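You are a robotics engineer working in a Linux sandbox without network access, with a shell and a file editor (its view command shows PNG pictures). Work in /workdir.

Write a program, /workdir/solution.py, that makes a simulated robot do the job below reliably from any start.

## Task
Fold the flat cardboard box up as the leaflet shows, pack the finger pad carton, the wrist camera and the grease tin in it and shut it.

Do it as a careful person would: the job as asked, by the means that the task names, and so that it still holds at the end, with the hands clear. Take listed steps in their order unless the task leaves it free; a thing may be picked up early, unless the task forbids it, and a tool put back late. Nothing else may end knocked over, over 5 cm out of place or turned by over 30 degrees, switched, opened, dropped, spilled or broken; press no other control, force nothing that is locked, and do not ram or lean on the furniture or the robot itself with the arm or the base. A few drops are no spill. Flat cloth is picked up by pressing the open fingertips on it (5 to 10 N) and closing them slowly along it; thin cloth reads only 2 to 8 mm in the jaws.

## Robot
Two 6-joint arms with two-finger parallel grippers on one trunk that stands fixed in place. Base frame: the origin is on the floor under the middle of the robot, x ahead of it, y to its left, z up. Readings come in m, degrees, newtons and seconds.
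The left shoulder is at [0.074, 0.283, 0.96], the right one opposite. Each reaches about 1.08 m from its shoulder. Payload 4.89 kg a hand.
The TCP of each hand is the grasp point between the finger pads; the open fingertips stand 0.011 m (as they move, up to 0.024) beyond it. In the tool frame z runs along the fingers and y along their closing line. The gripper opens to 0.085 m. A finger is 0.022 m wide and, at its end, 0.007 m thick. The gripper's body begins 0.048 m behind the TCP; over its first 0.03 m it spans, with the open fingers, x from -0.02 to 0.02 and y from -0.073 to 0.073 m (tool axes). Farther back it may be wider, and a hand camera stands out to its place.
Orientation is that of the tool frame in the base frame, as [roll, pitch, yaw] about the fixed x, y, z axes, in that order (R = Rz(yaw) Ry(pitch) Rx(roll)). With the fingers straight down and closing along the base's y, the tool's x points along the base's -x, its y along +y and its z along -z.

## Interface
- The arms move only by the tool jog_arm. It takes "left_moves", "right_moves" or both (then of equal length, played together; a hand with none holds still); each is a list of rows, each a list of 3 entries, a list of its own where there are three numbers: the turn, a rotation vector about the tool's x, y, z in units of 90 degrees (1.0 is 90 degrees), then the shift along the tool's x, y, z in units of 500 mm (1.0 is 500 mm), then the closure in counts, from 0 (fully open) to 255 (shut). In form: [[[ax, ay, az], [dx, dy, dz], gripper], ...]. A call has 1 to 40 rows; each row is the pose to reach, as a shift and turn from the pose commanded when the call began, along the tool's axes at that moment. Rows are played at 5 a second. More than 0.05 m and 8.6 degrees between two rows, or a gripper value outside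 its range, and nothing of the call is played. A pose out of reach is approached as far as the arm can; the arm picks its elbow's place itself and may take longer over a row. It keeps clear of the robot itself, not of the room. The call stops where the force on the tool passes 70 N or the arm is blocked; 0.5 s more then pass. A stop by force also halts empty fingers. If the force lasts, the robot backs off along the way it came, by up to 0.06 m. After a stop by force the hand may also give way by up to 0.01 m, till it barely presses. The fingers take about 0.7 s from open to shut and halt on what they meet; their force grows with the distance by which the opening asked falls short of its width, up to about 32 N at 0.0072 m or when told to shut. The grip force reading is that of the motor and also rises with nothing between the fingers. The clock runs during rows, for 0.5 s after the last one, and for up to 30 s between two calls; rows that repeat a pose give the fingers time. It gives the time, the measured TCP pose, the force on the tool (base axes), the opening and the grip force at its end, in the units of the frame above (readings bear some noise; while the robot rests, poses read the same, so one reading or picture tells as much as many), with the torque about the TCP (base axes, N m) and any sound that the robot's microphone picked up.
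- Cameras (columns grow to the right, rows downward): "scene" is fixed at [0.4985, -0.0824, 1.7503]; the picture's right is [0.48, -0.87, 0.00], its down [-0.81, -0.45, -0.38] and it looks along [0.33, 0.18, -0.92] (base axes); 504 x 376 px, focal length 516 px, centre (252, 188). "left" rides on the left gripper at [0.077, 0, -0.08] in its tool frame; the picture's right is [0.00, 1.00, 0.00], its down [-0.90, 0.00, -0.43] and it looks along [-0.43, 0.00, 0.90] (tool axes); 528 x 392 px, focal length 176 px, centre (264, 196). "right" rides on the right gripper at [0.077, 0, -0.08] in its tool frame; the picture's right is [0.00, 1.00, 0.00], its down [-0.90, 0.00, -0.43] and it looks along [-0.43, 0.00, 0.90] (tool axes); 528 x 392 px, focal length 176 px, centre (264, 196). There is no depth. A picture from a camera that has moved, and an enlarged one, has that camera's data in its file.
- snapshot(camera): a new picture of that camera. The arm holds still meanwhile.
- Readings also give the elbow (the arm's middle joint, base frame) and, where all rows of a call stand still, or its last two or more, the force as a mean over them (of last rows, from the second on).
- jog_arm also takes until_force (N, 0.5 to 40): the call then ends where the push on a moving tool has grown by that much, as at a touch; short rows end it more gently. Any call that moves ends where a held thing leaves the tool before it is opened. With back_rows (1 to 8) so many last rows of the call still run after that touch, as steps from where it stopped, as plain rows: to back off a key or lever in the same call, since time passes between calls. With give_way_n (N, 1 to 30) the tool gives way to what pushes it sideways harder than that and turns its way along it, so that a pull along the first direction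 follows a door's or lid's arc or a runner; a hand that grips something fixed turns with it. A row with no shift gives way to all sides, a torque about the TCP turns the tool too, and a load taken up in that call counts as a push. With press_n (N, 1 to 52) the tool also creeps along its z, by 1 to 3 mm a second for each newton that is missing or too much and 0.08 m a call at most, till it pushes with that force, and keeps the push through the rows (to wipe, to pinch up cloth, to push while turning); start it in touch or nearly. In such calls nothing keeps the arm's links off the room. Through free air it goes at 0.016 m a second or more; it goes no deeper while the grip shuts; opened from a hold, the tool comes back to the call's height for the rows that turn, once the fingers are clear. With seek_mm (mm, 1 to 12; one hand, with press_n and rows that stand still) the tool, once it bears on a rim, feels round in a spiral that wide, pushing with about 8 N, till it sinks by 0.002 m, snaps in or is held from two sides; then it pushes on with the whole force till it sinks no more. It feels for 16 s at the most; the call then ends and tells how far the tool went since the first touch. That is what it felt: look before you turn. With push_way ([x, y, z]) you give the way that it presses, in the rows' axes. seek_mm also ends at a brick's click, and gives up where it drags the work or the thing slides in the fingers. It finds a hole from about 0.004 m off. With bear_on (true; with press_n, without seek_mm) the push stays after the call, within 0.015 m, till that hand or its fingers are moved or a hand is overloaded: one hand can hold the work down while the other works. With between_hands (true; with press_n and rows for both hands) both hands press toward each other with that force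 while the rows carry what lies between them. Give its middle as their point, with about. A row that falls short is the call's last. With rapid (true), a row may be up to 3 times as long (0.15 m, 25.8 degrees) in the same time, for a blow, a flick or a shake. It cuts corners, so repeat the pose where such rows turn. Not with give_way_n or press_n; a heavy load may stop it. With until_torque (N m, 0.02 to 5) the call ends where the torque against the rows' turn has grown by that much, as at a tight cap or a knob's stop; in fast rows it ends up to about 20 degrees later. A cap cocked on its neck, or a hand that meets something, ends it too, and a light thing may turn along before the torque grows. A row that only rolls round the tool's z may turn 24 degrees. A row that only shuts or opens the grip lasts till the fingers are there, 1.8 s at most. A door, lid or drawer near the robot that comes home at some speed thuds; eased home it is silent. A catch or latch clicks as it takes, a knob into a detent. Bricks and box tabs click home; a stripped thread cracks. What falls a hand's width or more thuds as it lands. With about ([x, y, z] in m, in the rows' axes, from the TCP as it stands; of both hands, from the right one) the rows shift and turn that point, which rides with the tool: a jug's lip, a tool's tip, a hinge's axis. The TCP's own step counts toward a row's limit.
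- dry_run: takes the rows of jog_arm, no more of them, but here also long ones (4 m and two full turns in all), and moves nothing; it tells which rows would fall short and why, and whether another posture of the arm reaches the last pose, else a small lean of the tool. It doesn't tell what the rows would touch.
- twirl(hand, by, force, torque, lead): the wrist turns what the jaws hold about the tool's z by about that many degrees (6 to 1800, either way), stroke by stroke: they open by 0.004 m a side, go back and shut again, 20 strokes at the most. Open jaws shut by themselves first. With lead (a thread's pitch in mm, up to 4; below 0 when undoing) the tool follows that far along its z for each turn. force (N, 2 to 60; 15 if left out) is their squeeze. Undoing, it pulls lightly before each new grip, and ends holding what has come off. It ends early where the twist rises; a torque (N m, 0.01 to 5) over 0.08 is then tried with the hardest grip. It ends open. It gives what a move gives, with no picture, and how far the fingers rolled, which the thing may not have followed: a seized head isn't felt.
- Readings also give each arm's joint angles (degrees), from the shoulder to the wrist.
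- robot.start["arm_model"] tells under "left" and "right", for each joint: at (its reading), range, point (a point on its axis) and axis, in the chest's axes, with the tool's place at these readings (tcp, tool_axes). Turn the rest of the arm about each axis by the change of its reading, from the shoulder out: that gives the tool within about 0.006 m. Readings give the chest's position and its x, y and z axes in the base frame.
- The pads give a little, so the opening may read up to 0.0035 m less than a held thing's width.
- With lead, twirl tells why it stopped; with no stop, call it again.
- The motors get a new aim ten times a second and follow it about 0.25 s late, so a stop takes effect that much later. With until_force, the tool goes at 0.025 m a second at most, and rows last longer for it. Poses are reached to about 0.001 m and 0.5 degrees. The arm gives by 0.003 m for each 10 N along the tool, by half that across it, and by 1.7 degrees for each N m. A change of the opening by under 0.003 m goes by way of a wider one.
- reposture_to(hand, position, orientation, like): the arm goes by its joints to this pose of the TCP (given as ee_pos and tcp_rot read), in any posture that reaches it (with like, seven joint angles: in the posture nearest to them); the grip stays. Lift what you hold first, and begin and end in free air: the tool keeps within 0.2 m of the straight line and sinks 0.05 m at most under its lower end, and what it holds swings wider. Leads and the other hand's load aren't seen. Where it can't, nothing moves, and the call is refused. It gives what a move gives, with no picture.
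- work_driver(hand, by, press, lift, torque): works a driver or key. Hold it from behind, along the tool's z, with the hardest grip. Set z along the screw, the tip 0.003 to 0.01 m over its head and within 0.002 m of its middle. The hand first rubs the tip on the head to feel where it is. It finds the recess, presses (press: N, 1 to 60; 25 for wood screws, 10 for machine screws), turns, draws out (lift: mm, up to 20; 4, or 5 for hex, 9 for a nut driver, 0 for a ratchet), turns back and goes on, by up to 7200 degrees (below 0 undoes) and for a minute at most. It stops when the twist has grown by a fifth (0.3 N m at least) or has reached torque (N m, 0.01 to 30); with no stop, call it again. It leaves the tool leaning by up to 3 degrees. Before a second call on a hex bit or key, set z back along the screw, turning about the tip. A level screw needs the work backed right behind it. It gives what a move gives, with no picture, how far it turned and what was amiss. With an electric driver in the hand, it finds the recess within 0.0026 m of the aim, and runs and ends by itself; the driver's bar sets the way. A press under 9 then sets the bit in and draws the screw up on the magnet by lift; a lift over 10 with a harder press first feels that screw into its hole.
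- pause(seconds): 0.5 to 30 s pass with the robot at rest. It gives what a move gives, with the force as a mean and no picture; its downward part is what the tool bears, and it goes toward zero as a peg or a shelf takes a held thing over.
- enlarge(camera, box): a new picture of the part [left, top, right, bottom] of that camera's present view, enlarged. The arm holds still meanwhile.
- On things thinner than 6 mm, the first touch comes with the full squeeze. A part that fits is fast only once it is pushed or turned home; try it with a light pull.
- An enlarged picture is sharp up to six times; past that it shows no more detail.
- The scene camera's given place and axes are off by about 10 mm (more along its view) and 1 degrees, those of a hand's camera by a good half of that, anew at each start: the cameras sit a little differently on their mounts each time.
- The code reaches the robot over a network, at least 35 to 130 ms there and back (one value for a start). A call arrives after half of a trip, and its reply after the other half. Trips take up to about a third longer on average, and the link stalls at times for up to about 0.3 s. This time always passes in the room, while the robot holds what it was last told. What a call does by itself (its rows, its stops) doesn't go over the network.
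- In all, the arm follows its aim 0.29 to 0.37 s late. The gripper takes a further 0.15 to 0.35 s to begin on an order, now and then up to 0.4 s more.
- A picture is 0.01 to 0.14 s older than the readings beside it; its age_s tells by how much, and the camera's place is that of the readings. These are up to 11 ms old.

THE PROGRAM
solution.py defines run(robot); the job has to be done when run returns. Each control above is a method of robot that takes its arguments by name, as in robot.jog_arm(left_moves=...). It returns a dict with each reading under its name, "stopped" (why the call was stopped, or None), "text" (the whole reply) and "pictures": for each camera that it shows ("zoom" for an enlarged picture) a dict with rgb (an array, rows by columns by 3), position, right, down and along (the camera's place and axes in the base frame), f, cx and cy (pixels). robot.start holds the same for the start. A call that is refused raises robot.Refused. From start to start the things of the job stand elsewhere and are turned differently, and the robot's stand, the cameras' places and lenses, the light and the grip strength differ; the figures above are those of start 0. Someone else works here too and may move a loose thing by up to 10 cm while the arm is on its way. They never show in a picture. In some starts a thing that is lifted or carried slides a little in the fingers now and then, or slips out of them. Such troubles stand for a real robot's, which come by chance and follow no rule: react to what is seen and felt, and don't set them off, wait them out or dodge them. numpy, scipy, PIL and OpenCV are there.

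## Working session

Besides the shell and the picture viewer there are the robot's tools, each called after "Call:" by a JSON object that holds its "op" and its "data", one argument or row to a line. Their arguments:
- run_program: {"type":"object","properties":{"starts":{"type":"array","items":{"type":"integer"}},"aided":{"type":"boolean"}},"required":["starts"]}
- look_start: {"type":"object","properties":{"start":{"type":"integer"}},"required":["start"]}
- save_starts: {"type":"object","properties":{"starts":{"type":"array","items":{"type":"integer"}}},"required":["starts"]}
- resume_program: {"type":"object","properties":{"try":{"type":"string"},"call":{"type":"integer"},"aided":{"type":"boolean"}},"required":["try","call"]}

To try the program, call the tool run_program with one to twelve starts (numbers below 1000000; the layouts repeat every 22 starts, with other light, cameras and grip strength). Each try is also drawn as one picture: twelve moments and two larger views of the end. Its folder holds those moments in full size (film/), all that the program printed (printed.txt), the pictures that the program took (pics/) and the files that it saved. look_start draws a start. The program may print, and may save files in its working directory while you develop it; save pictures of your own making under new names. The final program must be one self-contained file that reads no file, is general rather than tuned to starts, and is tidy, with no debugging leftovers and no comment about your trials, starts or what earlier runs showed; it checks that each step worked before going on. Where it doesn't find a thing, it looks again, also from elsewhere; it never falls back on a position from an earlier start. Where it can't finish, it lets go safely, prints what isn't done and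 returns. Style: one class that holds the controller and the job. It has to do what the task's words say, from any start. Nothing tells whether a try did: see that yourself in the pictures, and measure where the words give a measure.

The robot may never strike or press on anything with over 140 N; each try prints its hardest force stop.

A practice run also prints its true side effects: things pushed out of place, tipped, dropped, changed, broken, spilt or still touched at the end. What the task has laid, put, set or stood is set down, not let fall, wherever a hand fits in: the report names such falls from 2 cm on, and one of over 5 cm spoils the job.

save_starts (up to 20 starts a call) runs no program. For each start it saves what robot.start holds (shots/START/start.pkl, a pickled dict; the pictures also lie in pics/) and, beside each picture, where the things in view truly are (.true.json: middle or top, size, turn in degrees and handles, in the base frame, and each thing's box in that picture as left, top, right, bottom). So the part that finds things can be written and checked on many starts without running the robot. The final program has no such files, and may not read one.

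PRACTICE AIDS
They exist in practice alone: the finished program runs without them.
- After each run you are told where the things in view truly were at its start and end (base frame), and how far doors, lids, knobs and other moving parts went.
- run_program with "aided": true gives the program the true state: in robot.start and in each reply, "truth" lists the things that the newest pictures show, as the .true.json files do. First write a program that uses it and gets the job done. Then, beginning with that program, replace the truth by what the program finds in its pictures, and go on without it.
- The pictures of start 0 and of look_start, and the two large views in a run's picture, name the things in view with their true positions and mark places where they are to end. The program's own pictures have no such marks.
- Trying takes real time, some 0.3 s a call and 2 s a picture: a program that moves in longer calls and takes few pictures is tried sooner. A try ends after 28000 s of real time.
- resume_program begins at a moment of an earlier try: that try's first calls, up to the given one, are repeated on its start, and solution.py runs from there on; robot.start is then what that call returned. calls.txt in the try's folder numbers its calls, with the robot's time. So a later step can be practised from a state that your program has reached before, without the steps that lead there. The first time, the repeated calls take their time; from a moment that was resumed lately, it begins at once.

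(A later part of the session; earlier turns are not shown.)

```bash
cd /workdir && cat src/00_head.py src/05_paths.py
```

```text
"""Folds a flat mailer box, packs three things into it and shuts it.

The card springs back, so each crease is bent well past its place by one hand
while the other holds the box down. Every step is written in the box's own
frame: the origin lies on the table under the middle of the box's floor, y
points to the lid and x to the far side. Before each step the box is measured
with the cameras and, if the arms have no room for the step, slid to where they
have. Lengths are in metres, angles in degrees, forces in newtons.
"""
import itertools
import re
from collections import namedtuple
from functools import partial

import cv2
import numpy as np
from scipy.optimize import least_squares
from scipy.spatial.transform import Rotation

X, Y, Z = np.eye(3)
HANDS = ('left', 'right')
OTHER = {'left': 'right', 'right': 'left'}
ARM_BASE = {'left': np.array([0.06, 0.42, 0.96]), 'right': np.array([0.06, -0.42, 0.96])}
WIDE = 0.0853    # the jaws' full opening
ARM_SLACK = 0.01  # by so much the balls round two arms may overlap
AMPLE = 0.018    # a margin of so much leaves nothing to be wished
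TABLE = 0.74     # height of the table top
CARD = 0.003     # thickness of the card
WALL = 0.0565    # height of the finished box
SIDES = {'near': -1, 'far': 1}
ENDS = {'front': -1, 'back': 1}

# The board of the leaflet's easel: half its width, how far back its top leans, its height.
EASEL = (0.21, 0.135, 0.265)
EASEL_DEPTH = 0.193

# The things to pack: their length, width and height, and the colour that they are told by.
THINGS = {
    'finger pad carton': ((0.070, 0.044, 0.020), 'orange'),
    'wrist camera': ((0.052, 0.030, 0.019), 'black'),
    'grease tin': ((0.046, 0.046, 0.019), 'blue'),
}

# The grid on which the table and what stands on it are mapped.
CELL, LEVEL = 0.005, 0.01
GRID = np.stack(np.meshgrid(np.arange(0, 1.5, CELL), np.arange(-1.1, 0.9, CELL), [TABLE], indexing='ij'), -1)[:, :, 0]


def make_panels():
    """The flat blank: name -> (parent, a point of the hinge, the way out from it, corners)."""
    panels = {}

    def add(name, parent, hinge, outward, corners, signs=(1, 1)):
        corners = np.array([(x * signs[0], y * signs[1], 1.5) for x, y in corners]) / 1000
        panels[name] = (parent, outward * hinge / 1000 + Z * CARD / 2, outward, corners)

    def band(y0, half0, y1, half1):
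        return [(-half0, y0), (half0, y0), (half1, y1), (-half1, y1)]

    add('floor', None, 0, Y, band(-86.5, 91.5, 86.5, 91.5))
    add('front wall', 'floor', 86.5, -Y, band(-86.5, 91.5, -140, 91.5))
    add('wall top', 'front wall', 140, -Y, band(-140, 88.5, -146.5, 88.5))
    add('inner wall', 'wall top', 146.5, -Y, band(-146.5, 88, -196.5, 86))
    add('back wall', 'floor', 86.5, Y, band(86.5, 91.5, 139.7, 91.5))
    add('lid', 'back wall', 139.7, Y, band(139.7, 87, 302.5, 87))
    add('flap', 'lid', 302.5, Y, band(302.5, 81.5, 347, 70))
    for side, sx in SIDES.items():
        add(f'{side} side', 'floor', 91.5, sx * X, [(91.5, -83.2), (144.5, -83.2), (144.5, 83.2), (91.5, 83.2)], (sx, 1))
        add(f'{side} tab', 'inner wall', 196.5, -Y, [(34, 196.5), (67, 196.5), (67, 199.3), (34, 199.3)], (sx, -1))
        add(f'{side} wing', 'lid', 87, sx * X,
            [(87, 146), (95, 147.5), (103, 153), (112, 163), (122, 178), (132, 195), (132, 279), (87, 296)], (sx, 1))
        for end, sy in ENDS.items():
            add(f'{side} {end} ear', f'{side} side', 83.2, sy * Y,
                [(95, 83.2), (142.5, 83.2), (142.5, 122), (133, 142.2), (95, 142.2)], (sx, sy))
    return panels


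PANELS = make_panels()
TRAY = dict.fromkeys(['front wall', 'wall top', 'inner wall', 'near side', 'far side', 'near front ear', 'far front ear'], 90)
SHUT = dict.fromkeys(['back wall', 'lid', 'flap', 'near wing', 'far wing'], 90)
FLOOR_ROOM = np.array([(-0.074, -0.064), (0.074, 0.072)])  # where things leave the lid's wings and flap free


# ---------------------------------------------------------------- geometry

def unit(vector):
    return vector / np.linalg.norm(vector, axis=-1, keepdims=True)


def ramp(value, zero, one):
    return np.clip((value - zero) / (one - zero), 0, 1)


def swing(start, toward, angle):
    """The direction `start`, turned by `angle` toward a direction square to it."""
    return start * np.cos(np.radians(angle)) + toward * np.sin(np.radians(angle))


def turn(axis, angle):
    return Rotation.from_rotvec(unit(axis) * angle, degrees=True).as_matrix()


def pose(position, rotation=np.eye(3)):
    frame = np.eye(4)
    frame[:3, :3], frame[:3, 3] = rotation, position
    return frame


def lying(places):
    """Frames on the table for places given as (x, y, yaw)."""
    x, y, yaw = np.moveaxis(np.asarray(places, float), -1, 0)
    cos, sin = np.cos(np.radians(yaw)), np.sin(np.radians(yaw))
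    frames = np.tile(pose(Z * TABLE), x.shape + (1, 1))
    frames[..., 0, 0], frames[..., 0, 1], frames[..., 0, 3] = cos, -sin, x
    frames[..., 1, 0], frames[..., 1, 1], frames[..., 1, 3] = sin, cos, y
    return frames


def carry(frames, points):
    """Points given in one frame, or in each of many, in the frame outside."""
    return np.asarray(points) @ np.swapaxes(frames[..., :3, :3], -1, -2) + frames[..., None, :3, 3]


def lattice(*axes):
    return np.stack(np.meshgrid(*axes, indexing='ij'), -1).reshape(-1, len(axes))


def glide(start, goal, step, step_angle=8):
    """Evenly spaced poses after `start` up to `goal`."""
    shift = goal[:3, 3] - start[:3, 3]
    twist = Rotation.from_matrix(start[:3, :3].T @ goal[:3, :3]).as_rotvec(degrees=True)
    count = int(max(np.linalg.norm(shift) / step, np.linalg.norm(twist) / step_angle)) + 1
    return [pose(start[:3, 3] + shift * t, start[:3, :3] @ Rotation.from_rotvec(twist * t, degrees=True).as_matrix())
            for t in np.linspace(0, 1, count + 1)[1:]]


def rim(corners, step):
    """Points along a polygon's edges, and the edge's direction at each."""
    points, ways = [], []
    for start, end in zip(corners, np.roll(corners, -1, axis=0)):
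        count = int(np.linalg.norm(end - start) / step) + 1
        points += [start + (end - start) * (k + 0.5) / count for k in range(count)]
        ways += [unit(end - start)] * count
    return np.array(points), np.array(ways)


def inset(corners, points):
    """How far points lie inside a convex polygon, seen from above."""
    edges = unit(np.roll(corners, -1, axis=0)[:, :2] - corners[:, :2])
    normals = edges[:, ::-1] * (-1, 1)
    normals *= np.sign(((corners.mean(0) - corners)[:, :2] * normals).sum(1))[:, None]
    return (points[..., :2] @ normals.T - (corners[:, :2] * normals).sum(1)).min(-1)


# ---------------------------------------------------------------- the box

def panel_frames(bends):
    """For each panel, the frame that takes its flat points to where the bent creases put them."""
    frames = {None: np.eye(4)}
    for name, (parent, hinge, outward, _) in PANELS.items():
        frames[name] = frames[parent]
        if bends.get(name):
            rotation = turn(np.cross(outward, Z), bends[name])
            frames[name] = frames[parent] @ pose(hinge - rotation @ hinge, rotation)
    return frames


def panel_points(bends, step=0.015, names=PANELS):
    """Points spread over the panels, in the box's frame."""
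    frames, points = panel_frames(bends), []
    for name in names:
        corners = PANELS[name][3]
        low, high = corners.min(0), corners.max(0)
        flat = lattice(np.arange(low[0] + step / 2, high[0], step), np.arange(low[1] + step / 2, high[1], step), [CARD / 2])
        points.append(carry(frames[name], np.r_[flat[inset(corners, flat) > 0], corners]))
    return np.concatenate(points)


# ---------------------------------------------------------------- the robot

def tool(camera_side, lean=0, lean_to=X):
    """Fingers down with the camera to one side, and the wrist leaning over toward `lean_to`."""
    return turn(np.cross(Z, lean_to), lean) @ np.column_stack([camera_side, np.cross(camera_side, Z), -Z])


def finger_reach(width):
    """How far the fingertips stand beyond the TCP; they swing forward as the jaws shut."""
    return 0.011 + 0.94 * (np.sqrt(0.05706 ** 2 - (width / 2 - 0.005) ** 2) - 0.043)


def tip(point, rotation, width=0.0, lead=np.zeros(3)):
    """A waypoint (TCP pose, opening) with the fingertips at `point`: their middle, or their edge toward `lead`."""
    edge = np.clip(8 * lead @ rotation[:, :2], -1, 1) * (0.011, width / 2 + 0.007)
    return pose(point - rotation @ np.append(edge, finger_reach(width)), rotation), width


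def shifted(waypoint, shift):
    return pose(shift) @ waypoint[0], waypoint[1]


def hand_balls(width):
    """Balls (x, y, z, radius) round the hand in its own frame, from the fingertips back."""
    reach, half = finger_reach(width), width / 2
    pairs = [(half + 0.002, reach - 0.012, 0.012), (half + 0.003, reach - 0.034, 0.016),
             (0.016 + 0.8 * half, -0.038, 0.019), (0.040 + 0.25 * half, -0.068, 0.023)]
    return np.array([(0, sign * y, z, radius) for y, z, radius in pairs for sign in (-1, 1)] + [
        (0, 0, -0.075, 0.03), (0.08, 0, -0.088, 0.028), (0.05, 0, -0.11, 0.022), (0, 0, -0.115, 0.042),
        (0, 0, -0.16, 0.042), (0, 0, -0.2, 0.045), (0, 0, -0.25, 0.055)])


def arm_body(hand, tcp, width):
    """Balls round an arm for TCP poses: their centres, their radii, and the slack to the limits of reach."""
    side, base = (1 if hand == 'left' else -1), ARM_BASE[hand]
    wrist = tcp[..., :3, 3] - 0.242 * tcp[..., :3, 2]
    out = wrist - base
    radial = np.hypot(out[..., 0], out[..., 1])
    pan = (np.arctan2(out[..., 1], out[..., 0]) + side * np.arcsin(np.minimum(0.134 / radial, 1)))[..., None]
    ahead = np.cos(pan) * X + np.sin(pan) * Y
    inward = side * np.cross(ahead, Z)
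    link = unit(side * np.cross(inward, tcp[..., :3, 2]))
    joint = wrist - 0.1 * link
    forward, up = ((joint - base) * ahead).sum(-1), (joint - base)[..., 2]
    span = np.hypot(forward, up)
    raised = np.arccos(np.clip((span ** 2 + 0.425 ** 2 - 0.392 ** 2) / (2 * 0.425 * span), -1, 1))
    pitch = (np.arctan2(up, forward) + raised)[..., None]
    elbow = base + 0.425 * (np.cos(pitch) * ahead + np.sin(pitch) * Z)
    roll = np.arctan2((tcp[..., :3, 1] * link).sum(-1), -(tcp[..., :3, 0] * link).sum(-1))
    slack = np.minimum.reduce([0.80 - span, span - 0.18, radial - 0.255, tcp[..., 0, 3] - 0.21, wrist[..., 0] - 0.19,
                               (170 - np.degrees(np.abs(roll))) * 0.003])
    housing = joint - 0.127 * inward
    arm = [(joint, 0.056), ((joint + wrist) / 2, 0.045), ((joint + housing) / 2, 0.045), (housing, 0.056), (elbow, 0.065)]
    arm += [(housing + (elbow - housing) * t, 0.045) for t in np.linspace(0, 1, 7)[1:-1]]
    arm += [(base + 0.138 * inward + (elbow - base) * t, 0.066) for t in np.linspace(0, 1, 6)]
    balls = hand_balls(width)
    centres = np.concatenate([carry(tcp, balls[:, :3]), np.stack([centre for centre, _ in arm], -2)], -2)
    return centres, np.append(balls[:, 3], [radius for _, radius in arm]), slack


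def gap(centres, radii, other_centres, other_radii):
    """The least distance between two sets of balls."""
    squares = ((centres ** 2).sum(-1)[..., :, None] + (other_centres ** 2).sum(-1)[..., None, :]
               - 2 * centres @ np.swapaxes(other_centres, -1, -2))
    return (np.sqrt(np.abs(squares)) - radii[:, None] - other_radii).min((-1, -2))


def hand_gap(points, waypoint, first=4):
    """How far the hand, from its ball `first` on (the fingers are 0 to 3), stays from points."""
    balls = hand_balls(waypoint[1])[first:]
    return gap(carry(waypoint[0], balls[:, :3]), balls[:, 3], points, np.zeros(len(points)))


def clear_of(points, waypoints):
    return [waypoint for waypoint in waypoints if hand_gap(points, waypoint) > 0.005]


# ---------------------------------------------------------------- pictures

def project(view, points):
    local = (points - view['eye'][:3, 3]) @ view['eye'][:3, :3]
    return local[..., :2] / np.maximum(local[..., 2:], 1e-3) * view['f'] + view['centre']


def sample(image, pixels):
    """The image's values at pixels of any shape; zero outside of it."""
    flat = np.clip(pixels, -9, 9999).astype(np.float32).reshape(-1, 2)
    rows = np.resize(flat, (len(flat) // 1024 + 1, 1024, 2))
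    values = cv2.remap(np.asarray(image, np.float32), rows, None, cv2.INTER_LINEAR)
    return values.ravel()[:len(flat)].reshape(pixels.shape[:-1])


def silhouette(view, place, bends, scale=1):
    """Where the box shows in a view, as a mask."""
    mask = np.zeros(np.multiply(view['clear'].shape, scale), np.uint8)
    frames = panel_frames(bends)
    for name, (*_, corners) in PANELS.items():
        solid = np.r_[corners - Z * CARD / 2, corners + Z * CARD / 2]
        pixels = np.clip(project(view, carry(lying(place) @ frames[name], solid)), -4000, 4000)
        cv2.fillConvexPoly(mask, cv2.convexHull(np.int32(pixels * scale * 16)), 1, shift=4)
    return mask


def best_place(clues, middle, span, step):
    """The place (x, y, yaw) near `middle` where points fall best on images, and its score.

    A clue is (view, image, points); it scores the image's mean over the points."""
    def score(places):
        frames = lying(places)
        return sum(sample(image, project(view, carry(frames, points))).mean(-1) for view, image, points in clues)

    step = np.array(step, float)
    places = middle + lattice(*[np.arange(-(s // d), s // d + 1) * d for s, d in zip(span, step)])
    for _ in range(5):
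        scores = np.concatenate([score(places[i:i + 2000]) for i in range(0, len(places), 2000)])
        best = places[np.argsort(-scores)[:24]]
        step /= 2
        places = np.unique((best[:, None] + lattice(*[(-1, 0, 1)] * 3) * step).reshape(-1, 3).round(6), axis=0)
    return best[0], scores.max()


# ---------------------------------------------------------------- the fingers' paths, in the box's frame

# The free edge of a panel: a point of its hinge, the way out, how far out it lies, and the tool's rotation there.
Edge = namedtuple('Edge', 'hinge outward length rotation')


def at_edge(edge, beyond, angle=0, height=0.0):
    """The fingertip so far beyond a panel's edge, with the panel lifted by `angle`."""
    point = edge.hinge * (1, 1, 0) + (edge.length + beyond) * swing(edge.outward, Z, angle) + height * Z
    return tip(point, edge.rotation, lead=-edge.outward)


def sweep_path(edge, farthest):
    """Gets behind a lifted panel, lays it over to `farthest` and lets it come back."""
    def behind(angle):
        radius = edge.length - 0.011
        point = edge.hinge - CARD / 2 * swing(edge.outward, Z, angle + 90)
        if angle < 90:
            point = point + edge.length * swing(edge.outward, Z, angle) - np.interp(angle, [45, 90], [0.015, 0.011]) * Z
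        else:
            point = point + radius * swing(edge.outward, Z, angle)
        return tip(point, edge.rotation, lead=-edge.outward)

    path = [behind(angle) for angle in np.r_[np.linspace(24, farthest, 36), np.linspace(farthest, farthest / 2.3, 12)]]
    return [shifted(path[0], 0.012 * edge.outward)] + path + [shifted(path[-1], 0.015 * edge.outward + 0.02 * Z)]


def ear_path(sx, sy, rotation):
    """Walks a finger round an ear's hinge from outside till the ear lies along its side, and lets it come back."""
    def behind(angle, distance=0.0):
        along, face = swing(sy * Y, -sx * X, angle), swing(sy * Y, -sx * X, angle + 90)
        distance += CARD / 2 + abs(face @ rotation[:, :2]) @ (0.011, 0.007)
        return tip(np.array([sx * 0.0915, sy * 0.0832, 0.016]) + 0.04 * along - distance * face, rotation)

    return [behind(-50, 0.008)] + [behind(angle) for angle in np.r_[np.linspace(-50, 170, 36), np.linspace(170, 72, 10)]]


def roll_path(sx):
    """Pushes the front wall up, then opens so that one finger lays the inner wall over, and pinches the two together."""
    x, camera = sx * 0.05, sx * X

    def pushing(angle):
        point = np.array([x, -0.088, CARD / 2 + 0.003 * np.cos(np.radians(angle))]) + 0.086 * swing(-Y, Z, angle)
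        return tip(point, tool(camera, 25 - angle / 9, -Y), lead=Y)

    def laying(angle, width):
        point = np.array([x, -0.0835, 0.055]) + 0.038 * swing(Z, Y, angle) - 0.003 * swing(Z, Y, angle + 90)
        rotation = tool(camera, 15 * ramp(angle, 90, 30), -Y)
        return tip(point - np.sign(rotation[1, 1]) * rotation[:, 1] * (width / 2 + 0.007 * ramp(angle, 100, 80)),
                   rotation, width)

    path = [shifted(pushing(3), -0.025 * Y)] + [pushing(angle) for angle in np.linspace(3, 103, 30)]
    path += [laying(30 + k, 0.0055 * k) for k in range(9)] + [laying(angle, 0.044) for angle in np.linspace(40, 130, 30)]
    return path + [tip((x, -0.0885 + max(width, 0.0095) / 2, z), tool(camera), width)
                   for width, z in ((0.036, 0.025), (0.028, 0.021), (0.02, 0.018), (0.014, 0.018), (0.008, 0.018))]


def raise_path(camera):
    """Closes on the standing flap, swings its hinge round the back wall's foot past upright, and comes half back."""
    def holding(angle):
        rotation = tool(camera, np.interp(angle, [0, 30, 100], [0, 10, 30]), -Y)
        hinge = PANELS['back wall'][1] + np.interp(angle, [0, 20, 100], [0.216, 0.213, 0.212]) * swing(Y, Z, angle)
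        return tip(hinge - 0.016 * rotation[:, 2], rotation, CARD)[0], 0.0

    closing = [tip((0, 0.318 - 0.0155 * t, 0.021), tool(camera), 0.05 - 0.047 * t) for t in np.arange(6) / 6]
    return closing + [holding(angle) for angle in np.r_[np.linspace(0.5, 102, 33), np.linspace(102, 55, 12)]]


def shut_paths(camera):
    """The lid hand's three paths: swinging the lid upright; spreading, so that one finger brings the lid over while
    the other stands behind the back wall; and tipping about that finger, so that the first lowers the lid."""
    def front_finger(point, lean, width=0.0):
        return tip(point, tool(camera, lean, Y), width, lead=-Y)

    def swinging(angle):
        lean = np.interp(angle, [25, 55], [5, 25])
        overlap = 0.035 * swing(Z, Y, lean) * (1, ramp(angle, 95, 65), 1)
        return front_finger(0.0865 * Y + 0.214 * swing(Y, Z, angle) - overlap, lean)

    def on_lid(opening, radius, lean, width):
        point = np.array([0, 0.0865, 0.0547]) + radius * swing(-Y, Z, opening) + CARD / 2 * swing(Z, Y, opening)
        return front_finger(point, lean, width)

    def backing(lean):
        rotation = tool(camera, lean, Y)
        return tip(np.array([0, 0.0885, 0.04]) - np.sign(rotation[1, 1]) * rotation[:, 1] * 0.0425, rotation, 0.085)

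    spreading = [on_lid(86 - 6 * t, 0.125 - 0.051 * t, 25, 0.085 * t) for t in np.linspace(0, 1, 14)]
    pushing = [on_lid(a, np.interp(a, [45, 80], [0.08, 0.074]), np.interp(a, [36, 80], [35, 25]), 0.085) for a in np.linspace(80, 36, 24)]
    return [swinging(a) for a in np.linspace(22, 95, 30)], spreading + pushing, [backing(a) for a in np.linspace(35, 20, 16)]


def grasp_pose(camera_side, lean, span):
    """The TCP's pose for gripping a low thing `span` wide that lies at the origin."""
    rotation = tool(camera_side, lean, camera_side)
    low = 0.003 + 0.011 * abs(np.sin(np.radians(lean)))
    return tip(0.011 * Z + rotation[:, 2] * (0.011 - low) / np.cos(np.radians(lean)), rotation, span)[0]
```

```bash
cd /workdir && cat src/10_init.py src/30_plan.py
```

```text
class BoxPacker:
    """The controller of both arms and the job. A step that cannot go on raises RuntimeError."""

    def __init__(self, robot):
        self.robot = robot
        self.reading = robot.start
        self.aim = {hand: self.tcp(hand) for hand in HANDS}
        self.width = {hand: WIDE for hand in HANDS}
        self.astray = set(HANDS)                 # the hands that do not stand back
        self.heard = ''                          # the sounds picked up
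        self.mounts = {camera: np.zeros(6) for camera in ('scene',) + HANDS}
        self.views = []                          # the newest pictures of the whole work place
        self.place = None                        # the box's x, y and yaw
        self.bends = {}                          # the angle at which each bent crease rests
        self.things = dict.fromkeys(THINGS)      # where the things lie that are still to pack
        self.packed = {}                         # where the others lie, in the box's frame
        self.table = None                        # the corners of the table top
        self.easel = np.zeros(GRID.shape[:2])    # the height of the leaflet's easel over each cell
        self.clutter = np.zeros(GRID.shape[:2])  # the height of all else that stands on the table
        self.room = None                         # the distance to the nearest obstacle, by level and cell

    # ------------------------------------------------------------ moving

    def tcp(self, hand):
        rotation = Rotation.from_euler('xyz', self.reading[f'{hand}_tcp_rot'], degrees=True)
        return pose(self.reading[f'{hand}_ee_pos'], rotation.as_matrix())

    def body(self, hand):
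        return arm_body(hand, self.tcp(hand), self.reading[f'{hand}_opening'])[:2]

    def force(self, hand):
        """The force on a hand, in the box's frame."""
        return np.array(self.reading[f'{hand}_ft_force']) @ lying(self.place)[:3, :3]

    def placed(self, waypoints):
        """Waypoints of the box's frame in the base frame."""
        return [(lying(self.place) @ frame, width) for frame, width in waypoints]

    def move(self, hand, waypoints, step=0.04, **options):
        """Plays waypoints (TCP pose, opening) in rows of at most `step`. Tells whether a touch ended them."""
        rows, last = [], self.aim[hand]
        for frame, width in waypoints:
            rows += [(between, width) for between in glide(last, frame, step)]
            last = frame
        self.astray.add(hand)
        while rows:
            played, rows, moves = rows[:40], rows[40:], []
            for frame, width in played:
                change = np.linalg.inv(self.aim[hand]) @ frame
                moves.append([(Rotation.from_matrix(change[:3, :3]).as_rotvec(degrees=True) / 90).tolist(),
                              (change[:3, 3] / 0.5).tolist(), float(255 * np.clip(1 - width / WIDE, 0, 1))])
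            self.reading = self.robot.jog_arm(**{f'{hand}_moves': moves}, **options)
            self.heard += ''.join(re.findall('heard:.*', self.reading['text']))
            self.aim[hand], self.width[hand] = played[-1]
            stop = self.reading['stopped'] or ''
            if stop or options or np.linalg.norm(self.reading[f'{hand}_ft_force']) < 2:
                self.aim[hand] = self.tcp(hand)
            if 'as much as was asked' in stop:
                return True
            if 'left the tool' in stop:
                row = re.search(r'row (\d+)', stop)
                return self.move(hand, played[min(int(row[1]), len(played)) - 1 if row else -1:] + rows, step, **options)
            if stop:
                raise RuntimeError(stop)
        return False

    def follow(self, hand, waypoints, step=0.01, **options):
        return self.move(hand, self.placed(waypoints), step, **options)

    def grip(self, hand, width):
        self.move(hand, [(self.aim[hand], width)] * 3)

    def press(self, hand, force, shift=np.zeros(3)):
        """Presses straight down, and keeps it up while the other hand works."""
        frame = pose(shift) @ self.aim[hand]
        self.move(hand, [(frame, self.width[hand])] * 7, press_n=force, bear_on=True, push_way=(-frame[2, :3]).tolist())

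    def hold(self, hand, waypoint, force):
        """Sets the shut fingertips on the box and holds it down, without pushing it sideways."""
        self.travel(hand, *self.placed([shifted(waypoint, 0.009 * Z)]))
        if not self.follow(hand, [shifted(waypoint, -0.006 * Z)], 0.002, until_force=4):
            raise RuntimeError('the fingers found nothing to hold')
        self.press(hand, force)
        sideways = np.multiply(self.reading[f'{hand}_ft_force'], (1, 1, 0))
        if np.linalg.norm(sideways) > 4:
            self.press(hand, force, 0.0002 * sideways)

    def margin(self, hand, poses, width):
        """For TCP poses: the least distance to an obstacle or to the limits of reach, and the arm's balls."""
        centres, radii, slack = arm_body(hand, poses, width)
        over_table = (centres[..., 2] - radii)[..., 6:].min(-1) - TABLE
        return np.minimum.reduce([slack, (self.room_at(centres) - radii).min(-1), over_table + 0.005]), (centres, radii)

    def free_margin(self, hand, poses, width, airborne=True):
        """The margin with the other arm where it is now and, for the `airborne` poses, with the box as well."""
        margin, balls = self.margin(hand, poses, width)
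        box = carry(lying(self.place), panel_points(self.bends, 0.03))
        from_box = np.where(airborne, gap(*balls, box, np.full(len(box), 0.015)), 1)
        return np.minimum.reduce([margin, gap(*balls, *self.body(OTHER[hand])) + ARM_SLACK, from_box])

    def route(self, hand, goal, width=0.0):
        """A clear way to a pose: up, across and down. None if there is none."""
        start, base = self.aim[hand], ARM_BASE[hand]
        ends = np.array([start, goal])
        inward = unit((base - ends[:, :3, 3]) * (1, 1, 0))
        roll = np.degrees(np.arctan2(np.cross(inward, ends[:, :3, 0])[:, 2], (inward * ends[:, :3, 0]).sum(1))).mean()
        inward = unit(inward.sum(0))
        radius = np.linalg.norm((base - ends[:, :3, 3])[:, :2], axis=1).mean()
        best, best_margin = None, -0.008
        for pull, aside, height in itertools.product((None, 0, 0.12, -0.1, 0.25), (0, 15, -15), (0.13, 0.19, 0.26, 0.34)):
            if pull is None and aside:
                continue
            over = [pose(Z * np.clip(TABLE + height - end[2, 3], 0, 0.26)) @ end for end in ends]
            if pull is not None:
                way = turn(Z, aside) @ inward
                middle = (base - way * (radius - pull)) * (1, 1, 0) + Z * max(TABLE + height, min(ends[:, 2, 3]))
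                over.insert(1, pose(middle, tool(turn(Z, roll) @ way, 15 * (radius - pull > 0.7), way)))
            corners = [start] + over + [goal]
            legs = [glide(a, b, 0.025) for a, b in zip(corners, corners[1:])]
            airborne = np.repeat([False] + [True] * (len(legs) - 2) + [False], [len(leg) for leg in legs])
            margins = self.free_margin(hand, np.array([start] + sum(legs, [])), width, np.append(False, airborne))
            from_ends = np.minimum(np.arange(len(margins)), np.arange(len(margins))[::-1])
            margin = (margins - np.minimum(0.012, min(margins[0], margins[-1]) + 0.002 * from_ends)).min()
            if margin > best_margin:
                best, best_margin = corners[1:], margin
            if margin > -0.003:
                break
        return best

    def travel(self, hand, waypoint, held=0.0):
        """Goes to a waypoint through free air, and makes sure of being there."""
        goal, width = waypoint
        route = self.route(hand, goal, max(width, self.width[hand], held))
        if route is None:
            raise RuntimeError(f'the {hand} hand has no clear way')
        self.move(hand, [(route[0], self.width[hand])] + [(frame, width) for frame in route[1:-1]])
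        self.move(hand, [waypoint] * 2, 0.02)
        self.move(hand, [waypoint])
        miss = np.linalg.inv(goal) @ self.tcp(hand) - np.eye(4)
        if np.linalg.norm(miss[:3, 3]) > 0.004 or np.abs(miss[:3, :3]).max() > 0.04:
            raise RuntimeError(f'the {hand} hand did not get where it should')

    def lift_clear(self, hand):
        """Takes a hand that is down at the work straight up, or back along its fingers if there is more room so."""
        start = self.aim[hand]
        rise = TABLE + 0.12 - start[2, 3]
        if rise > 0.01:
            goals = np.array([pose(way * rise / way[2]) @ start for way in (Z, -start[:3, 2])])
            margins = np.minimum(self.free_margin(hand, goals, self.width[hand], False), 0.005)
            self.move(hand, [(goals[np.argmax(margins)], self.width[hand])], 0.02)

    # ------------------------------------------------------------ making room
    #
    # A step is a name and a list of ways to do it, the best first. A way is (act, phases): the call that does
    # it, and for each of its phases the waypoints of each hand, in the box's frame.

    def rate(self, ways, places):
        """For each place of the box, the margin of the roomiest way (ample ones rate alike) and that way's number."""
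        frames, known = lying(places), {}
        best, chosen = np.full(len(places), -0.03), np.zeros(len(places), int)

        def posed(hand, waypoint):
            key = hand, waypoint[0].tobytes(), waypoint[1]
            if key not in known:
                margin, (centres, radii) = self.margin(hand, frames @ waypoint[0], waypoint[1])
                known[key] = margin, np.float32(centres), np.float32(radii)
            return known[key]

        for number, (_, phases) in enumerate(ways):
            margin = np.full(len(places), AMPLE)
            for phase in phases:
                for hand in HANDS:
                    for waypoint in phase.get(hand, []):
                        margin = np.minimum(margin, posed(hand, waypoint)[0])
                for point in phase.get('on table', []):
                    margin = np.minimum(margin, inset(self.table, carry(frames, [point])[:, 0]) - 0.02)
            for phase in phases:
                for left, right in itertools.product(phase.get('left', []), phase.get('right', [])):
                    better = margin > best + 0.002
                    if better.any():
                        (_, centres, radii), (_, others, other_radii) = posed('left', left), posed('right', right)
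                        margin[better] = np.minimum(margin[better], gap(centres[better], radii, others[better], other_radii) + ARM_SLACK)
            better = margin > best + 0.002
            best[better], chosen[better] = margin[better], number
        return best, chosen

    def standing(self, places):
        """How well the box stands at places: its distance from obstacles, and from tipping off the table."""
        frames = lying(places)
        clear = self.room_at(carry(frames, panel_points(self.bends, 0.02))).min(-1)
        bearing = [(x, y, 0) for x in (-0.07, 0.07) for y in (-0.07, 0.07)] + [(0, -0.12, 0), (0, 0.2, 0)]
        return clear, inset(self.table, carry(frames, bearing)).min(-1)

    def make_room(self, steps, needed):
        """Gives a way for the first step. If the first `needed` steps lack room, slides the box to where they
        have it, and as many of the later ones as can be."""
        for _ in range(3):
            ratings = [self.rate(ways, [self.place]) for _, ways in steps[:needed]]
            now = min(margin[0] for margin, _ in ratings)
            if self.packed or now > 0.003 or not self.slide_for(steps, needed, now):
                break
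            self.look()
        margin, chosen = self.rate(steps[0][1], [self.place])
        if margin[0] < -0.006:
            raise RuntimeError('there is no room for it')
        return steps[0][1][chosen[0]][0]

    def slide_for(self, steps, needed, now):
        """Slides the box to a place with more room than `now` for the steps; tells whether there is one."""
        shifts = lattice(np.arange(-0.3, 0.31, 0.02), np.arange(-0.3, 0.31, 0.02), np.arange(-48, 49, 8))
        places = self.place + shifts[np.linalg.norm(shifts[:, :2], axis=1) < 0.3]
        places = places[inset(self.table, places) > 0.08]
        clear_now, borne_now = self.standing([self.place])
        for t in (1, 0.15, 0.3, 0.5, 0.75):
            clear, borne = self.standing(self.place + t * (places - self.place))
            places = places[(clear >= min(0.015, clear_now[0] - 0.005 + 0.02 * t)) & (borne >= min(0, borne_now[0] + 0.02 * t))]
        effort = np.linalg.norm((places - self.place) * (1, 1, 0.003), axis=1)
        margins, served = np.full(len(places), AMPLE), np.zeros(len(places))
        alive = np.arange(len(places))
        for number, (_, ways) in enumerate(steps):
            margin = self.rate(ways, places[alive])[0]
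            keep = margin > (now + 0.004 if number < needed else 0.008)
            alive, margin = alive[keep], margin[keep]
            margins[alive], served[alive] = np.minimum(margins[alive], margin), number + 1
            alive = alive[margins[alive] > 0.008] if number >= needed - 1 else alive
            if not len(alive):
                break
        slides = self.slide_ways()
        order = np.argsort(effort - 0.1 * served - 15 * margins)
        for place in places[order[served[order] >= needed][:60]]:
            track = np.linspace(self.place, place, 9)
            room = [self.margin(hand, lying(track) @ frame, width)[0].min() for hand, (frame, width) in slides]
            if max(room) > 0.005:
                self.slide(*slides[np.argmax(np.minimum(room, AMPLE))], track)
                return True
        return False

    def slide_ways(self):
        """Hands and poses with both open fingertips flat on the box's floor."""
        waypoints = [tip(Z * CARD, tool(side, lean, side), 0.06) for lean in (0, -15, 15, -28) for side in (-X, Y, X, -Y)]
        return [(hand, waypoint) for waypoint in clear_of(panel_points(self.bends), waypoints) for hand in HANDS]

    def slide(self, hand, waypoint, track):
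        """Presses the open fingertips on the box and takes it along a track of places."""
        self.travel(hand, *self.placed([shifted(waypoint, 0.012 * Z)]))
        self.look_closely()
        if not self.follow(hand, [shifted(waypoint, -0.006 * Z)], 0.002, until_force=4):
            raise RuntimeError('the fingers found nothing to slide')
        held = np.linalg.inv(lying(self.place)) @ self.aim[hand]
        down = (-held[2, :3]).tolist()
        self.press(hand, 10)
        held = np.linalg.inv(lying(self.place)) @ self.aim[hand]
        self.move(hand, [(frame @ held, waypoint[1]) for frame in lying(track)], 0.012, press_n=10, push_way=down)
        self.place = track[-1]
        self.astray.update(HANDS)
```

```bash
cd /workdir && cat src/20_vision.py
```

```text
    # ------------------------------------------------------------ seeing

    def photograph(self, camera):
        """A new view: the picture's colours, the camera's pose, and which pixels the arms leave clear."""
        picture = self.robot.snapshot(camera=camera)['pictures'][camera]
        rgb = cv2.GaussianBlur(np.float32(picture['rgb']), (0, 0), 0.8)
        red, green, blue = np.moveaxis(np.log(rgb + 4), -1, 0)
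        view = {'camera': camera, 'rgb': rgb, 'f': picture['f'], 'centre': np.array([picture['cx'], picture['cy']]) - 0.5,
                'given': pose(picture['position'], np.column_stack([picture[k] for k in ('right', 'down', 'along')])),
                'hues': np.stack([(red - blue) / 2, green - (red + blue) / 2, green])}
        self.mount(view, self.mounts[camera])
        height, width = green.shape
        pixels = np.stack(np.meshgrid(np.arange(1.5, width, 4), np.arange(1.5, height, 4)), -1)
        rays = unit(np.dstack([(pixels - view['centre']) / view['f'], np.ones(pixels.shape[:2])])) @ view['eye'][:3, :3].T
        clear = np.ones(pixels.shape[:2], bool)
        for hand in HANDS:
            centres, radii = self.body(hand)
            offsets = centres - view['eye'][:3, 3]
            distances = np.linalg.norm(offsets, axis=1)
            cones = np.arcsin(np.minimum(1.15 * radii / distances, 1)) + 0.015
            clear &= (rays @ unit(offsets).T < np.cos(cones))[..., distances > 0.06].all(-1)
        view['clear'] = cv2.resize(np.float32(clear), (width, height), interpolation=cv2.INTER_NEAREST)
        if self.place is not None:
            self.sort_colours(view)
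        return view

    @staticmethod
    def mount(view, error):
        """Corrects the given pose of a view's camera by the error of its mount (shift, turn)."""
        view['eye'] = view['given'] @ pose(error[:3], Rotation.from_rotvec(error[3:]).as_matrix())

    def sort_colours(self, view):
        """Tells the colours of a view apart by how they differ from the table's in the same picture."""
        spots = GRID[::2, ::2].reshape(-1, 3)
        if self.table is None:
            spots = spots[np.linalg.norm(spots - carry(lying(self.place), [0.07 * Y]), axis=1) < 0.3]
        else:
            spots = spots[inset(self.table, spots) > 0.01]
        pixels = project(view, spots)
        hues = np.array([sample(hue, pixels) for hue in view['hues']])
        bare = (sample(view['clear'], pixels) > 0.99) & (hues[0] < 0.18) & (hues[1] > 0.11)
        bare &= hues[1] >= np.percentile(hues[1, bare], 30) if bare.any() else False
        usual = np.median(hues[:, bare], axis=1) if bare.sum() > 20 else np.array([0.03, 0.17, 4.4])
        warm, green, light = view['hues'] - np.float32(usual)[:, None, None]
        view['table warmth'] = usual[0]
        view['card'] = ramp(warm, 0.12, 0.22) * ramp(warm, 0.75, 0.6)
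        view['table'] = (ramp(green, -0.08, -0.05) * ramp(warm, 0.1, 0.07) * ramp(warm + green, -0.13, -0.08)
                         * ramp(light, -0.9, -0.7))
        view['paper'] = ramp(green, -0.06, -0.09) * ramp(light, -0.1, 0.1)
        view['orange'] = ramp(warm, 0.35, 0.55) * ramp(green, 0.35, 0.25)
        view['blue'] = ramp(warm, -0.1, -0.25) * ramp(light, -1.0, -0.7)
        view['black'] = ramp(light, -0.3, -0.7) * ramp(abs(warm), 0.25, 0.15) * ramp(green, -0.02, -0.07)

    def search_box(self, views, middle, span):
        """The rough place of the box: card where its panels are and none just round them."""
        inside = panel_points(self.bends, 0.04)
        outline = panel_points(self.bends, 0.008)
        around = lattice(np.arange(-0.18, 0.19, 0.02), np.arange(-0.24, 0.4, 0.02), [0])
        distances = np.linalg.norm(around[:, None, :2] - outline[:, :2], axis=-1).min(1)
        around = around[(distances > 0.008) & (distances < 0.03)]
        clues = []
        for view in views:
            card = view['card'] if 'card' in view else ramp(view['hues'][0], 0.2, 0.27)
            evidence = cv2.GaussianBlur((2 * card - 1) * view['clear'], (0, 0), 1.5)
            clues += [(view, evidence, inside), (view, -evidence, around)]
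        return best_place(clues, middle, span, (0.04, 0.04, 12))[0]

    @staticmethod
    def find_edges(view, place, bends, reach):
        """Looks for the box's outline up to `reach` pixels from where it is expected.

        Gives, for each find, the panel's number, the point on the flat panel, the outline's normal in the
        picture and how far along that the edge lies; then the number of points that were in sight."""
        mask, frames, found, in_sight = silhouette(view, place, bends, 2), panel_frames(bends), [], 0
        tint = view['rgb'][..., 0] - np.float32(np.exp(2 * view['table warmth'])) * view['rgb'][..., 2]
        steps = np.arange(-reach - 4, reach + 4.1, 0.5)
        for number, (name, (*_, corners)) in enumerate(PANELS.items()):
            frame = lying(place) @ frames[name]
            points, ways = rim(corners, 0.006)
            middle, along, above = (project(view, carry(frame, points + shift)) for shift in (0, ways * 1e-3, Z * 1e-3))
            across = unit(along - middle + 1e-9)[:, ::-1] * (1, -1)
            for normals in (across, -across):
                outer = points + Z * CARD / 2 * np.sign(((above - middle) * normals).sum(1))[:, None]
                pixels = project(view, carry(frame, outer))
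                line = pixels[:, None] + normals[:, None] * np.array([-3, -1.5, 1.5, 3, 5])[:, None]
                covered = sample(mask, 2 * line) > 0.5
                keep = covered[:, :2].all(1) & ~covered[:, 2:].any(1) & (sample(view['clear'], line) > 0.99).all(1)
                in_sight += keep.sum()
                for point, pixel, normal in zip(outer[keep], pixels[keep], normals[keep]):
                    line = pixel + steps[:, None] * normal
                    drop = np.convolve(sample(view['card'], line), [-0.2] * 5 + [0] * 7 + [0.2] * 5, 'valid')
                    at = np.argmax(drop - 0.02 * abs(steps[8:-8]))
                    profile = sample(tint, line[at + 1:at + 16] if drop[at] > 0.7 else line[:0])
                    if len(profile) and profile[:3].mean() > profile[-3:].mean() + 5:
                        share = np.clip((profile[3:-3] - profile[-3:].mean()) / (profile[:3].mean() - profile[-3:].mean()), 0, 1)
                        found.append([number, *point, *normal, pixel @ normal + steps[at + 8] + (share.sum() - 4.5) / 2])
        return np.reshape(found, (-1, 7)), in_sight

    def fit_box(self, views, place, reaches=(8, 3), calibrate=False):
        """Fits the box's place and its loose creases to its outline in the views.

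        With `calibrate` the errors of the cameras' mounts are fitted too. Gives the place, the creases and the
        share of the outline in sight that was found where the fit puts it."""
        loose = [name for name in self.bends if not self.is_locked(name)]
        cameras = list(self.mounts) if calibrate else []
        start = np.concatenate([place, [self.bends[name] for name in loose]] + [self.mounts[c] for c in cameras])
        spread = np.array([0.02, 0.02, 5] + [12] * len(loose) + ([0.01] * 3 + [0.02] * 3) * len(cameras))

        def unpack(change):
            values = start + change * spread
            mounts = dict(zip(cameras, values[3 + len(loose):].reshape(-1, 6)))
            for view in views if calibrate else []:
                self.mount(view, mounts[view['camera']])
            return values[:3], {**self.bends, **dict(zip(loose, values[3:]))}, mounts

        def misses(change, edges):
            place, bends, _ = unpack(change)
            frames = panel_frames(bends)
            frames = lying(place) @ np.array([frames[name] for name in PANELS])
            return np.concatenate([
                (project(view, carry(frames[found[:, 0].astype(int)], found[:, None, 1:4])[:, 0]) * found[:, 4:6]).sum(1)
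                - found[:, 6] for view, (found, _) in zip(views, edges)])

        change = np.zeros(len(start))
        for reach in reaches:
            place, bends, _ = unpack(change)
            edges = [self.find_edges(view, place, bends, reach) for view in views]
            change = least_squares(lambda c: np.append(misses(c, edges), c), change, loss='soft_l1',
                                   f_scale=reach / 8, max_nfev=12).x
        share = (abs(misses(change, edges)) < 1.2).sum() / max(sum(count for _, count in edges), 30)
        place, bends, mounts = unpack(change)
        self.mounts.update(mounts)
        return place, bends, share

    def is_locked(self, name):
        """The rolled front wall holds itself and the sides square."""
        return self.bends.get('inner wall') == 90 and name not in SHUT

    def map_table(self, views):
        """Finds the table's corner by the lid, from the green inside its two edges and none outside."""
        along = np.linspace(0.02, 1, 25)
        inside = np.r_[lattice(0.9 * along, [0.012, 0.035], [0]), lattice([0.012, 0.035], 0.45 * along[::2], [0])]
        outside = np.r_[lattice(0.9 * along, [-0.012], [0]), lattice([-0.012], 0.45 * along[::2], [0])]
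        clues = []
        for view in views:
            green = (2 * view['table'] - 1) * view['clear'] * (1 - view['card'])
            clues += [(view, green, inside), (view, -green, outside)]
        middle = np.append(carry(lying(self.place), [(-0.15, 0.4, 0)])[0, :2], self.place[2] - 90)
        place, score = best_place(clues, middle, (0.4, 0.4, 60), (0.03, 0.03, 6))
        if score < 0.25 * len(views):
            raise RuntimeError("the table's edges are not to be seen")
        self.table = carry(lying(place), [(0, 0, 0), (1.4, 0, 0), (1.4, 0.65, 0), (0, 0.65, 0)])

    def map_easel(self, views):
        """Finds the leaflet's leaning board beyond the far side of the blank, and notes the easel's heights."""
        half, back, height = EASEL
        board = np.array([X, (0, back, height)])
        inside = lattice(np.linspace(-half + 0.008, half - 0.008, 13), [0.03, 0.15, 0.35, 0.6]) @ board
        around = np.r_[lattice(np.linspace(-half, half, 13), [-0.01, -0.025], [0]),
                       lattice([-half - 0.012, half + 0.012], np.linspace(0.02, 0.3, 7)) @ board]
        clues = []
        for view in views:
            ground = (view['table'] - view['paper']) * view['clear']
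            clues += [(view, -ground, inside), (view, ground + 0.5 * view['card'] * view['clear'], around)]
        middle = np.append(carry(lying(self.place), [(0.25, 0, 0)])[0, :2], self.place[2] - 90)
        place, score = best_place(clues, middle, (0.3, 0.3, 60), (0.025, 0.025, 10))
        x, y, _ = np.moveaxis(carry(np.linalg.inv(lying(place)), GRID), -1, 0)
        heights = height * np.clip(np.minimum(y / back, (EASEL_DEPTH - y) / (EASEL_DEPTH - back)) + 0.04, 0, 1)
        self.easel = np.where((abs(x) < half + 0.005) & (score > 0.15 * len(views)), heights, 0)

    def map_clutter(self, views):
        """Carves the things on the table out of the views: a spot is free if any view sees the table through it."""
        box = panel_points(self.bends, 0.008)
        under = np.zeros(GRID.shape[:2], np.uint8)
        under[self.cells(carry(lying(self.place), box[box[:, 2] < 0.07]))] = 1
        standing = (inset(self.table, GRID) > 0.004) & (cv2.dilate(under, np.ones((3, 3))) == 0)
        heights = np.zeros(GRID.shape[:2])
        known = [view['clear'] * (1 - silhouette(view, self.place, self.bends)) for view in views]
        for level in np.arange(LEVEL / 2, 0.1, LEVEL):
            pixels = [project(view, GRID[standing] + Z * level) for view in views]
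            free = np.any([sample(k * v['table'], p) > 0.5 for v, k, p in zip(views, known, pixels)], axis=0)
            seen = np.any([sample(k, p) > 0.99 for k, p in zip(known, pixels)], axis=0)
            standing[standing] = ~free & (seen | (self.clutter[standing] > level))
            standing = cv2.morphologyEx(np.uint8(standing), cv2.MORPH_OPEN, np.ones((3, 3))) > 0
            heights[standing] = level + LEVEL / 2
        self.clutter = heights

    @staticmethod
    def cells(points):
        index = np.rint((points[..., :2] - GRID[0, 0, :2]) / CELL).astype(int)
        return np.clip(index[..., 0], 0, GRID.shape[0] - 1), np.clip(index[..., 1], 0, GRID.shape[1] - 1)

    def search_thing(self, views, name, middle, span):
        """The place of a thing to pack, and how well it matches there: near 1 where it is seen well."""
        (length, width, height), colour = THINGS[name]

        def ring(margin):
            if length == width:
                return np.array([swing(X, Y, a) * (width / 2 + margin) + Z * height for a in range(0, 360, 20)])
            corners = np.array([(-1, -1, 0), (1, -1, 0), (1, 1, 0), (-1, 1, 0)]) * (length / 2 + margin, width / 2 + margin, 0)
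            return rim(corners, 0.012)[0] + Z * height * 0.6

        clues, around = [], np.r_[ring(0.005), ring(0.01)]
        for view in views:
            own, bare = view[colour] * view['clear'], np.maximum(view['table'], view['card']) * view['clear']
            body = np.maximum(own, view['paper'] * view['clear']) if colour == 'orange' else own
            clues += [(view, own, np.r_[ring(-0.008), ring(-0.013)]), (view, -bare, ring(-0.003)),
                      (view, 0.5 * bare - 1.5 * body, around)]
        place, score = best_place(clues, np.append(middle, 0), (span, span, 90 if length > width else 0), (0.014, 0.014, 30))
        sight = sum(sample(view['clear'], project(view, carry(lying(place), around))).mean() for view in views)
        return place, score / max(sight, 0.7)

    def track_things(self, views, middle=None, span=0.13):
        """Notes anew where the things to pack lie, as far as the views show them."""
        for name, known in self.things.items():
            if known is not None or middle is not None:
                place, quality = self.search_thing(views, name, middle if known is None else known[:2], span)
                if quality > 0.6:
                    self.things[name] = place

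    def map_room(self, without=None):
        """The distance to the nearest obstacle from each cell and level; one thing may be left out."""
        heights, spots = self.clutter.copy(), []
        for name, place in self.things.items():
            if place is not None:
                beyond = (abs(carry(np.linalg.inv(lying(place)), GRID)) - np.array(THINGS[name][0]) / 2)[..., :2].max(-1)
                heights[(beyond < 0.008) & (heights < 0.045)] = 0
                spots += [] if name == without else [beyond < 0]
        heights = np.maximum.reduce([heights, self.easel] + [0.02 * spot for spot in spots])
        levels = np.arange(0, 0.42, LEVEL, dtype=np.float32)
        self.room = np.ones((len(levels),) + heights.shape, np.float32)
        for level in levels[levels < heights.max()]:
            flat = cv2.distanceTransform(np.uint8(heights <= level), cv2.DIST_L2, 5) * np.float32(CELL)
            above = np.maximum(levels - level - LEVEL, 0)[:, None, None]
            np.minimum(self.room, flat ** 2 + above ** 2, out=self.room)
        self.room = np.sqrt(self.room)

    def room_at(self, points):
        level = np.clip(np.rint((points[..., 2] - TABLE) / LEVEL).astype(int), 0, len(self.room) - 1)
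        return self.room[(level, *self.cells(points))]

    def measure_crease(self, views, name):
        """The angle of a crease that best explains the card in the views; the expected one if they don't tell."""
        evidence = [(2 * view['card'] - 1) * view['clear'] for view in views]
        angles = np.arange(-40, 125, 8)
        scores = [sum((silhouette(view, self.place, {**self.bends, name: angle}) * card).sum()
                      for view, card in zip(views, evidence)) - 0.6 * abs(angle - self.bends[name]) for angle in angles]
        return float(angles[np.argmax(scores)])

    def viewpoint(self, hand, target, distance, leans, wish):
        """Takes a hand's camera to look at `target`, turned as nearly as `wish` (a score of rotations) has it."""
        ways = [swing(X, Y, angle) for angle in range(0, 360, 20)]
        rotations = np.array([tool(side, lean, way) for lean in leans for way in ways[:18 if lean else 1] for side in ways])
        poses = np.array([pose(target - rotation @ (0.077, 0, distance - 0.08), rotation) for rotation in rotations])
        margins = self.free_margin(hand, poses, 0.0)
        for index in np.argsort(-wish(rotations) - 60 * np.minimum(margins, 0.03))[:40:4]:
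            if margins[index] > 0.01 and (route := self.route(hand, poses[index])):
                self.move(hand, [(frame, 0.0) for frame in route + route[-1:]])
                return True
        return False

    def stand_back(self, hand):
        """Takes a hand back toward its own side, to where it sees the whole box."""
        frame = lying(self.place)
        target = carry(frame, [0.03 * Y])[0]
        home = unit((ARM_BASE[hand] - target) * (1, 1, 0))
        home = turn(Z, -20 if hand == 'left' else 20) @ home

        def wish(rotations):
            return -2 * rotations[:, :, 2] @ home + 0.3 * rotations[:, :, 0] @ home

        return self.viewpoint(hand, target, 0.5, (30, 42), wish) or self.viewpoint(hand, target, 0.56, (0, 15, 30), wish)

    def find_blank(self):
        """Finds the flat blank; if it doesn't show, the hands rise and spread to look from elsewhere."""
        for spread in (0, 0.1, 0.1, -0.35):
            for hand in HANDS:
                goal = pose(spread * np.sign(ARM_BASE[hand][1]) * Y) @ self.aim[hand]
                goal[2, 3] = max(goal[2, 3], TABLE + (0.32 if spread else 0))
                if spread:
                    self.move(hand, [(pose(Z * (goal - self.aim[hand])[2, 3]) @ self.aim[hand], WIDE), (goal, WIDE)])
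            self.place, views = None, [self.photograph(camera) for camera in self.mounts]
            self.place = self.search_box(views, (0.65, 0, 0), (0.4, 0.6, 180))
            for view in views:
                self.sort_colours(view)
            self.place, _, share = self.fit_box(views, self.place, (14, 8, 4, 3), calibrate=True)
            if share > 0.7:
                return views
            self.mounts = {camera: np.zeros(6) for camera in self.mounts}
        raise RuntimeError('the flat box is not to be found')

    def map_all(self, views):
        self.map_table(views)
        for view in views:
            self.sort_colours(view)
        self.map_easel(views)
        self.map_clutter(views)
        self.things = dict.fromkeys(THINGS)
        self.track_things(views, carry(lying(self.place), [-0.35 * Y])[0, :2], 0.4)
        self.map_room()

    def survey(self):
        """Maps the work place, and calibrates the cameras on the flat blank by seeing it from several sides."""
        self.map_all(self.find_blank())
        for _ in range(3):
            self.look()
            frame, views = lying(self.place), list(self.views)
            for hand in HANDS:
                for y, distance, side in ((0.07, 0.36, -X), (0.07, 0.25, Y), (0.07, 0.33, X), (-0.12, 0.3, -Y)):
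                    way = frame[:3, :3] @ side
                    if self.viewpoint(hand, carry(frame, [y * Y])[0], distance, (0, 15, 30),
                                      lambda rotations: rotations[:, :, 0] @ way - 2 * rotations[:, 2, 2]):
                        views.append(self.photograph(hand))
                self.stand_back(hand)
            mounts = dict(self.mounts)
            self.mounts = {camera: np.zeros(6) for camera in mounts}
            place, _, share = self.fit_box(views, self.place, (12, 6, 3, 3), calibrate=True)
            if share > 0.9:
                self.place = place
                self.map_all(views)
                return
            self.mounts = mounts
        raise RuntimeError('the cameras do not agree on where the box is')

    def look(self, changed=()):
        """Stands both hands back and measures the box, the creases that were `changed` and all around it."""
        for hand in sorted(self.astray):
            self.lift_clear(hand)
        for hand in sorted(self.astray) * 2:
            if hand in self.astray and self.stand_back(hand):
                self.astray.remove(hand)
        self.views = views = [self.photograph(camera) for camera in self.mounts]
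        expected = dict(self.bends)
        for search in (False, True):
            if search:
                self.bends = dict(expected)
                self.place = self.search_box(views, self.place, (0.16, 0.16, 48))
            self.place = self.fit_box(views, self.place, (8,))[0]
            for name in changed:
                self.bends[name] = self.measure_crease(views, name)
            place, bends, share = self.fit_box(views, self.place, (6, 3))
            if share > 0.65:
                self.place, self.bends = place, bends
                self.map_clutter(views)
                self.track_things(views)
                self.map_room()
                return
        self.astray.update(HANDS)
        raise RuntimeError('the box does not look as it should')

    def look_closely(self):
        """Measures the box once more with both hands at it."""
        place, _, share = self.fit_box([self.photograph(hand) for hand in HANDS], self.place, (10, 4, 3))
        if share < 0.5 or np.abs((place - self.place) / (0.012, 0.012, 4)).max() > 1:
            raise RuntimeError('the box has moved')
        self.place = place
```

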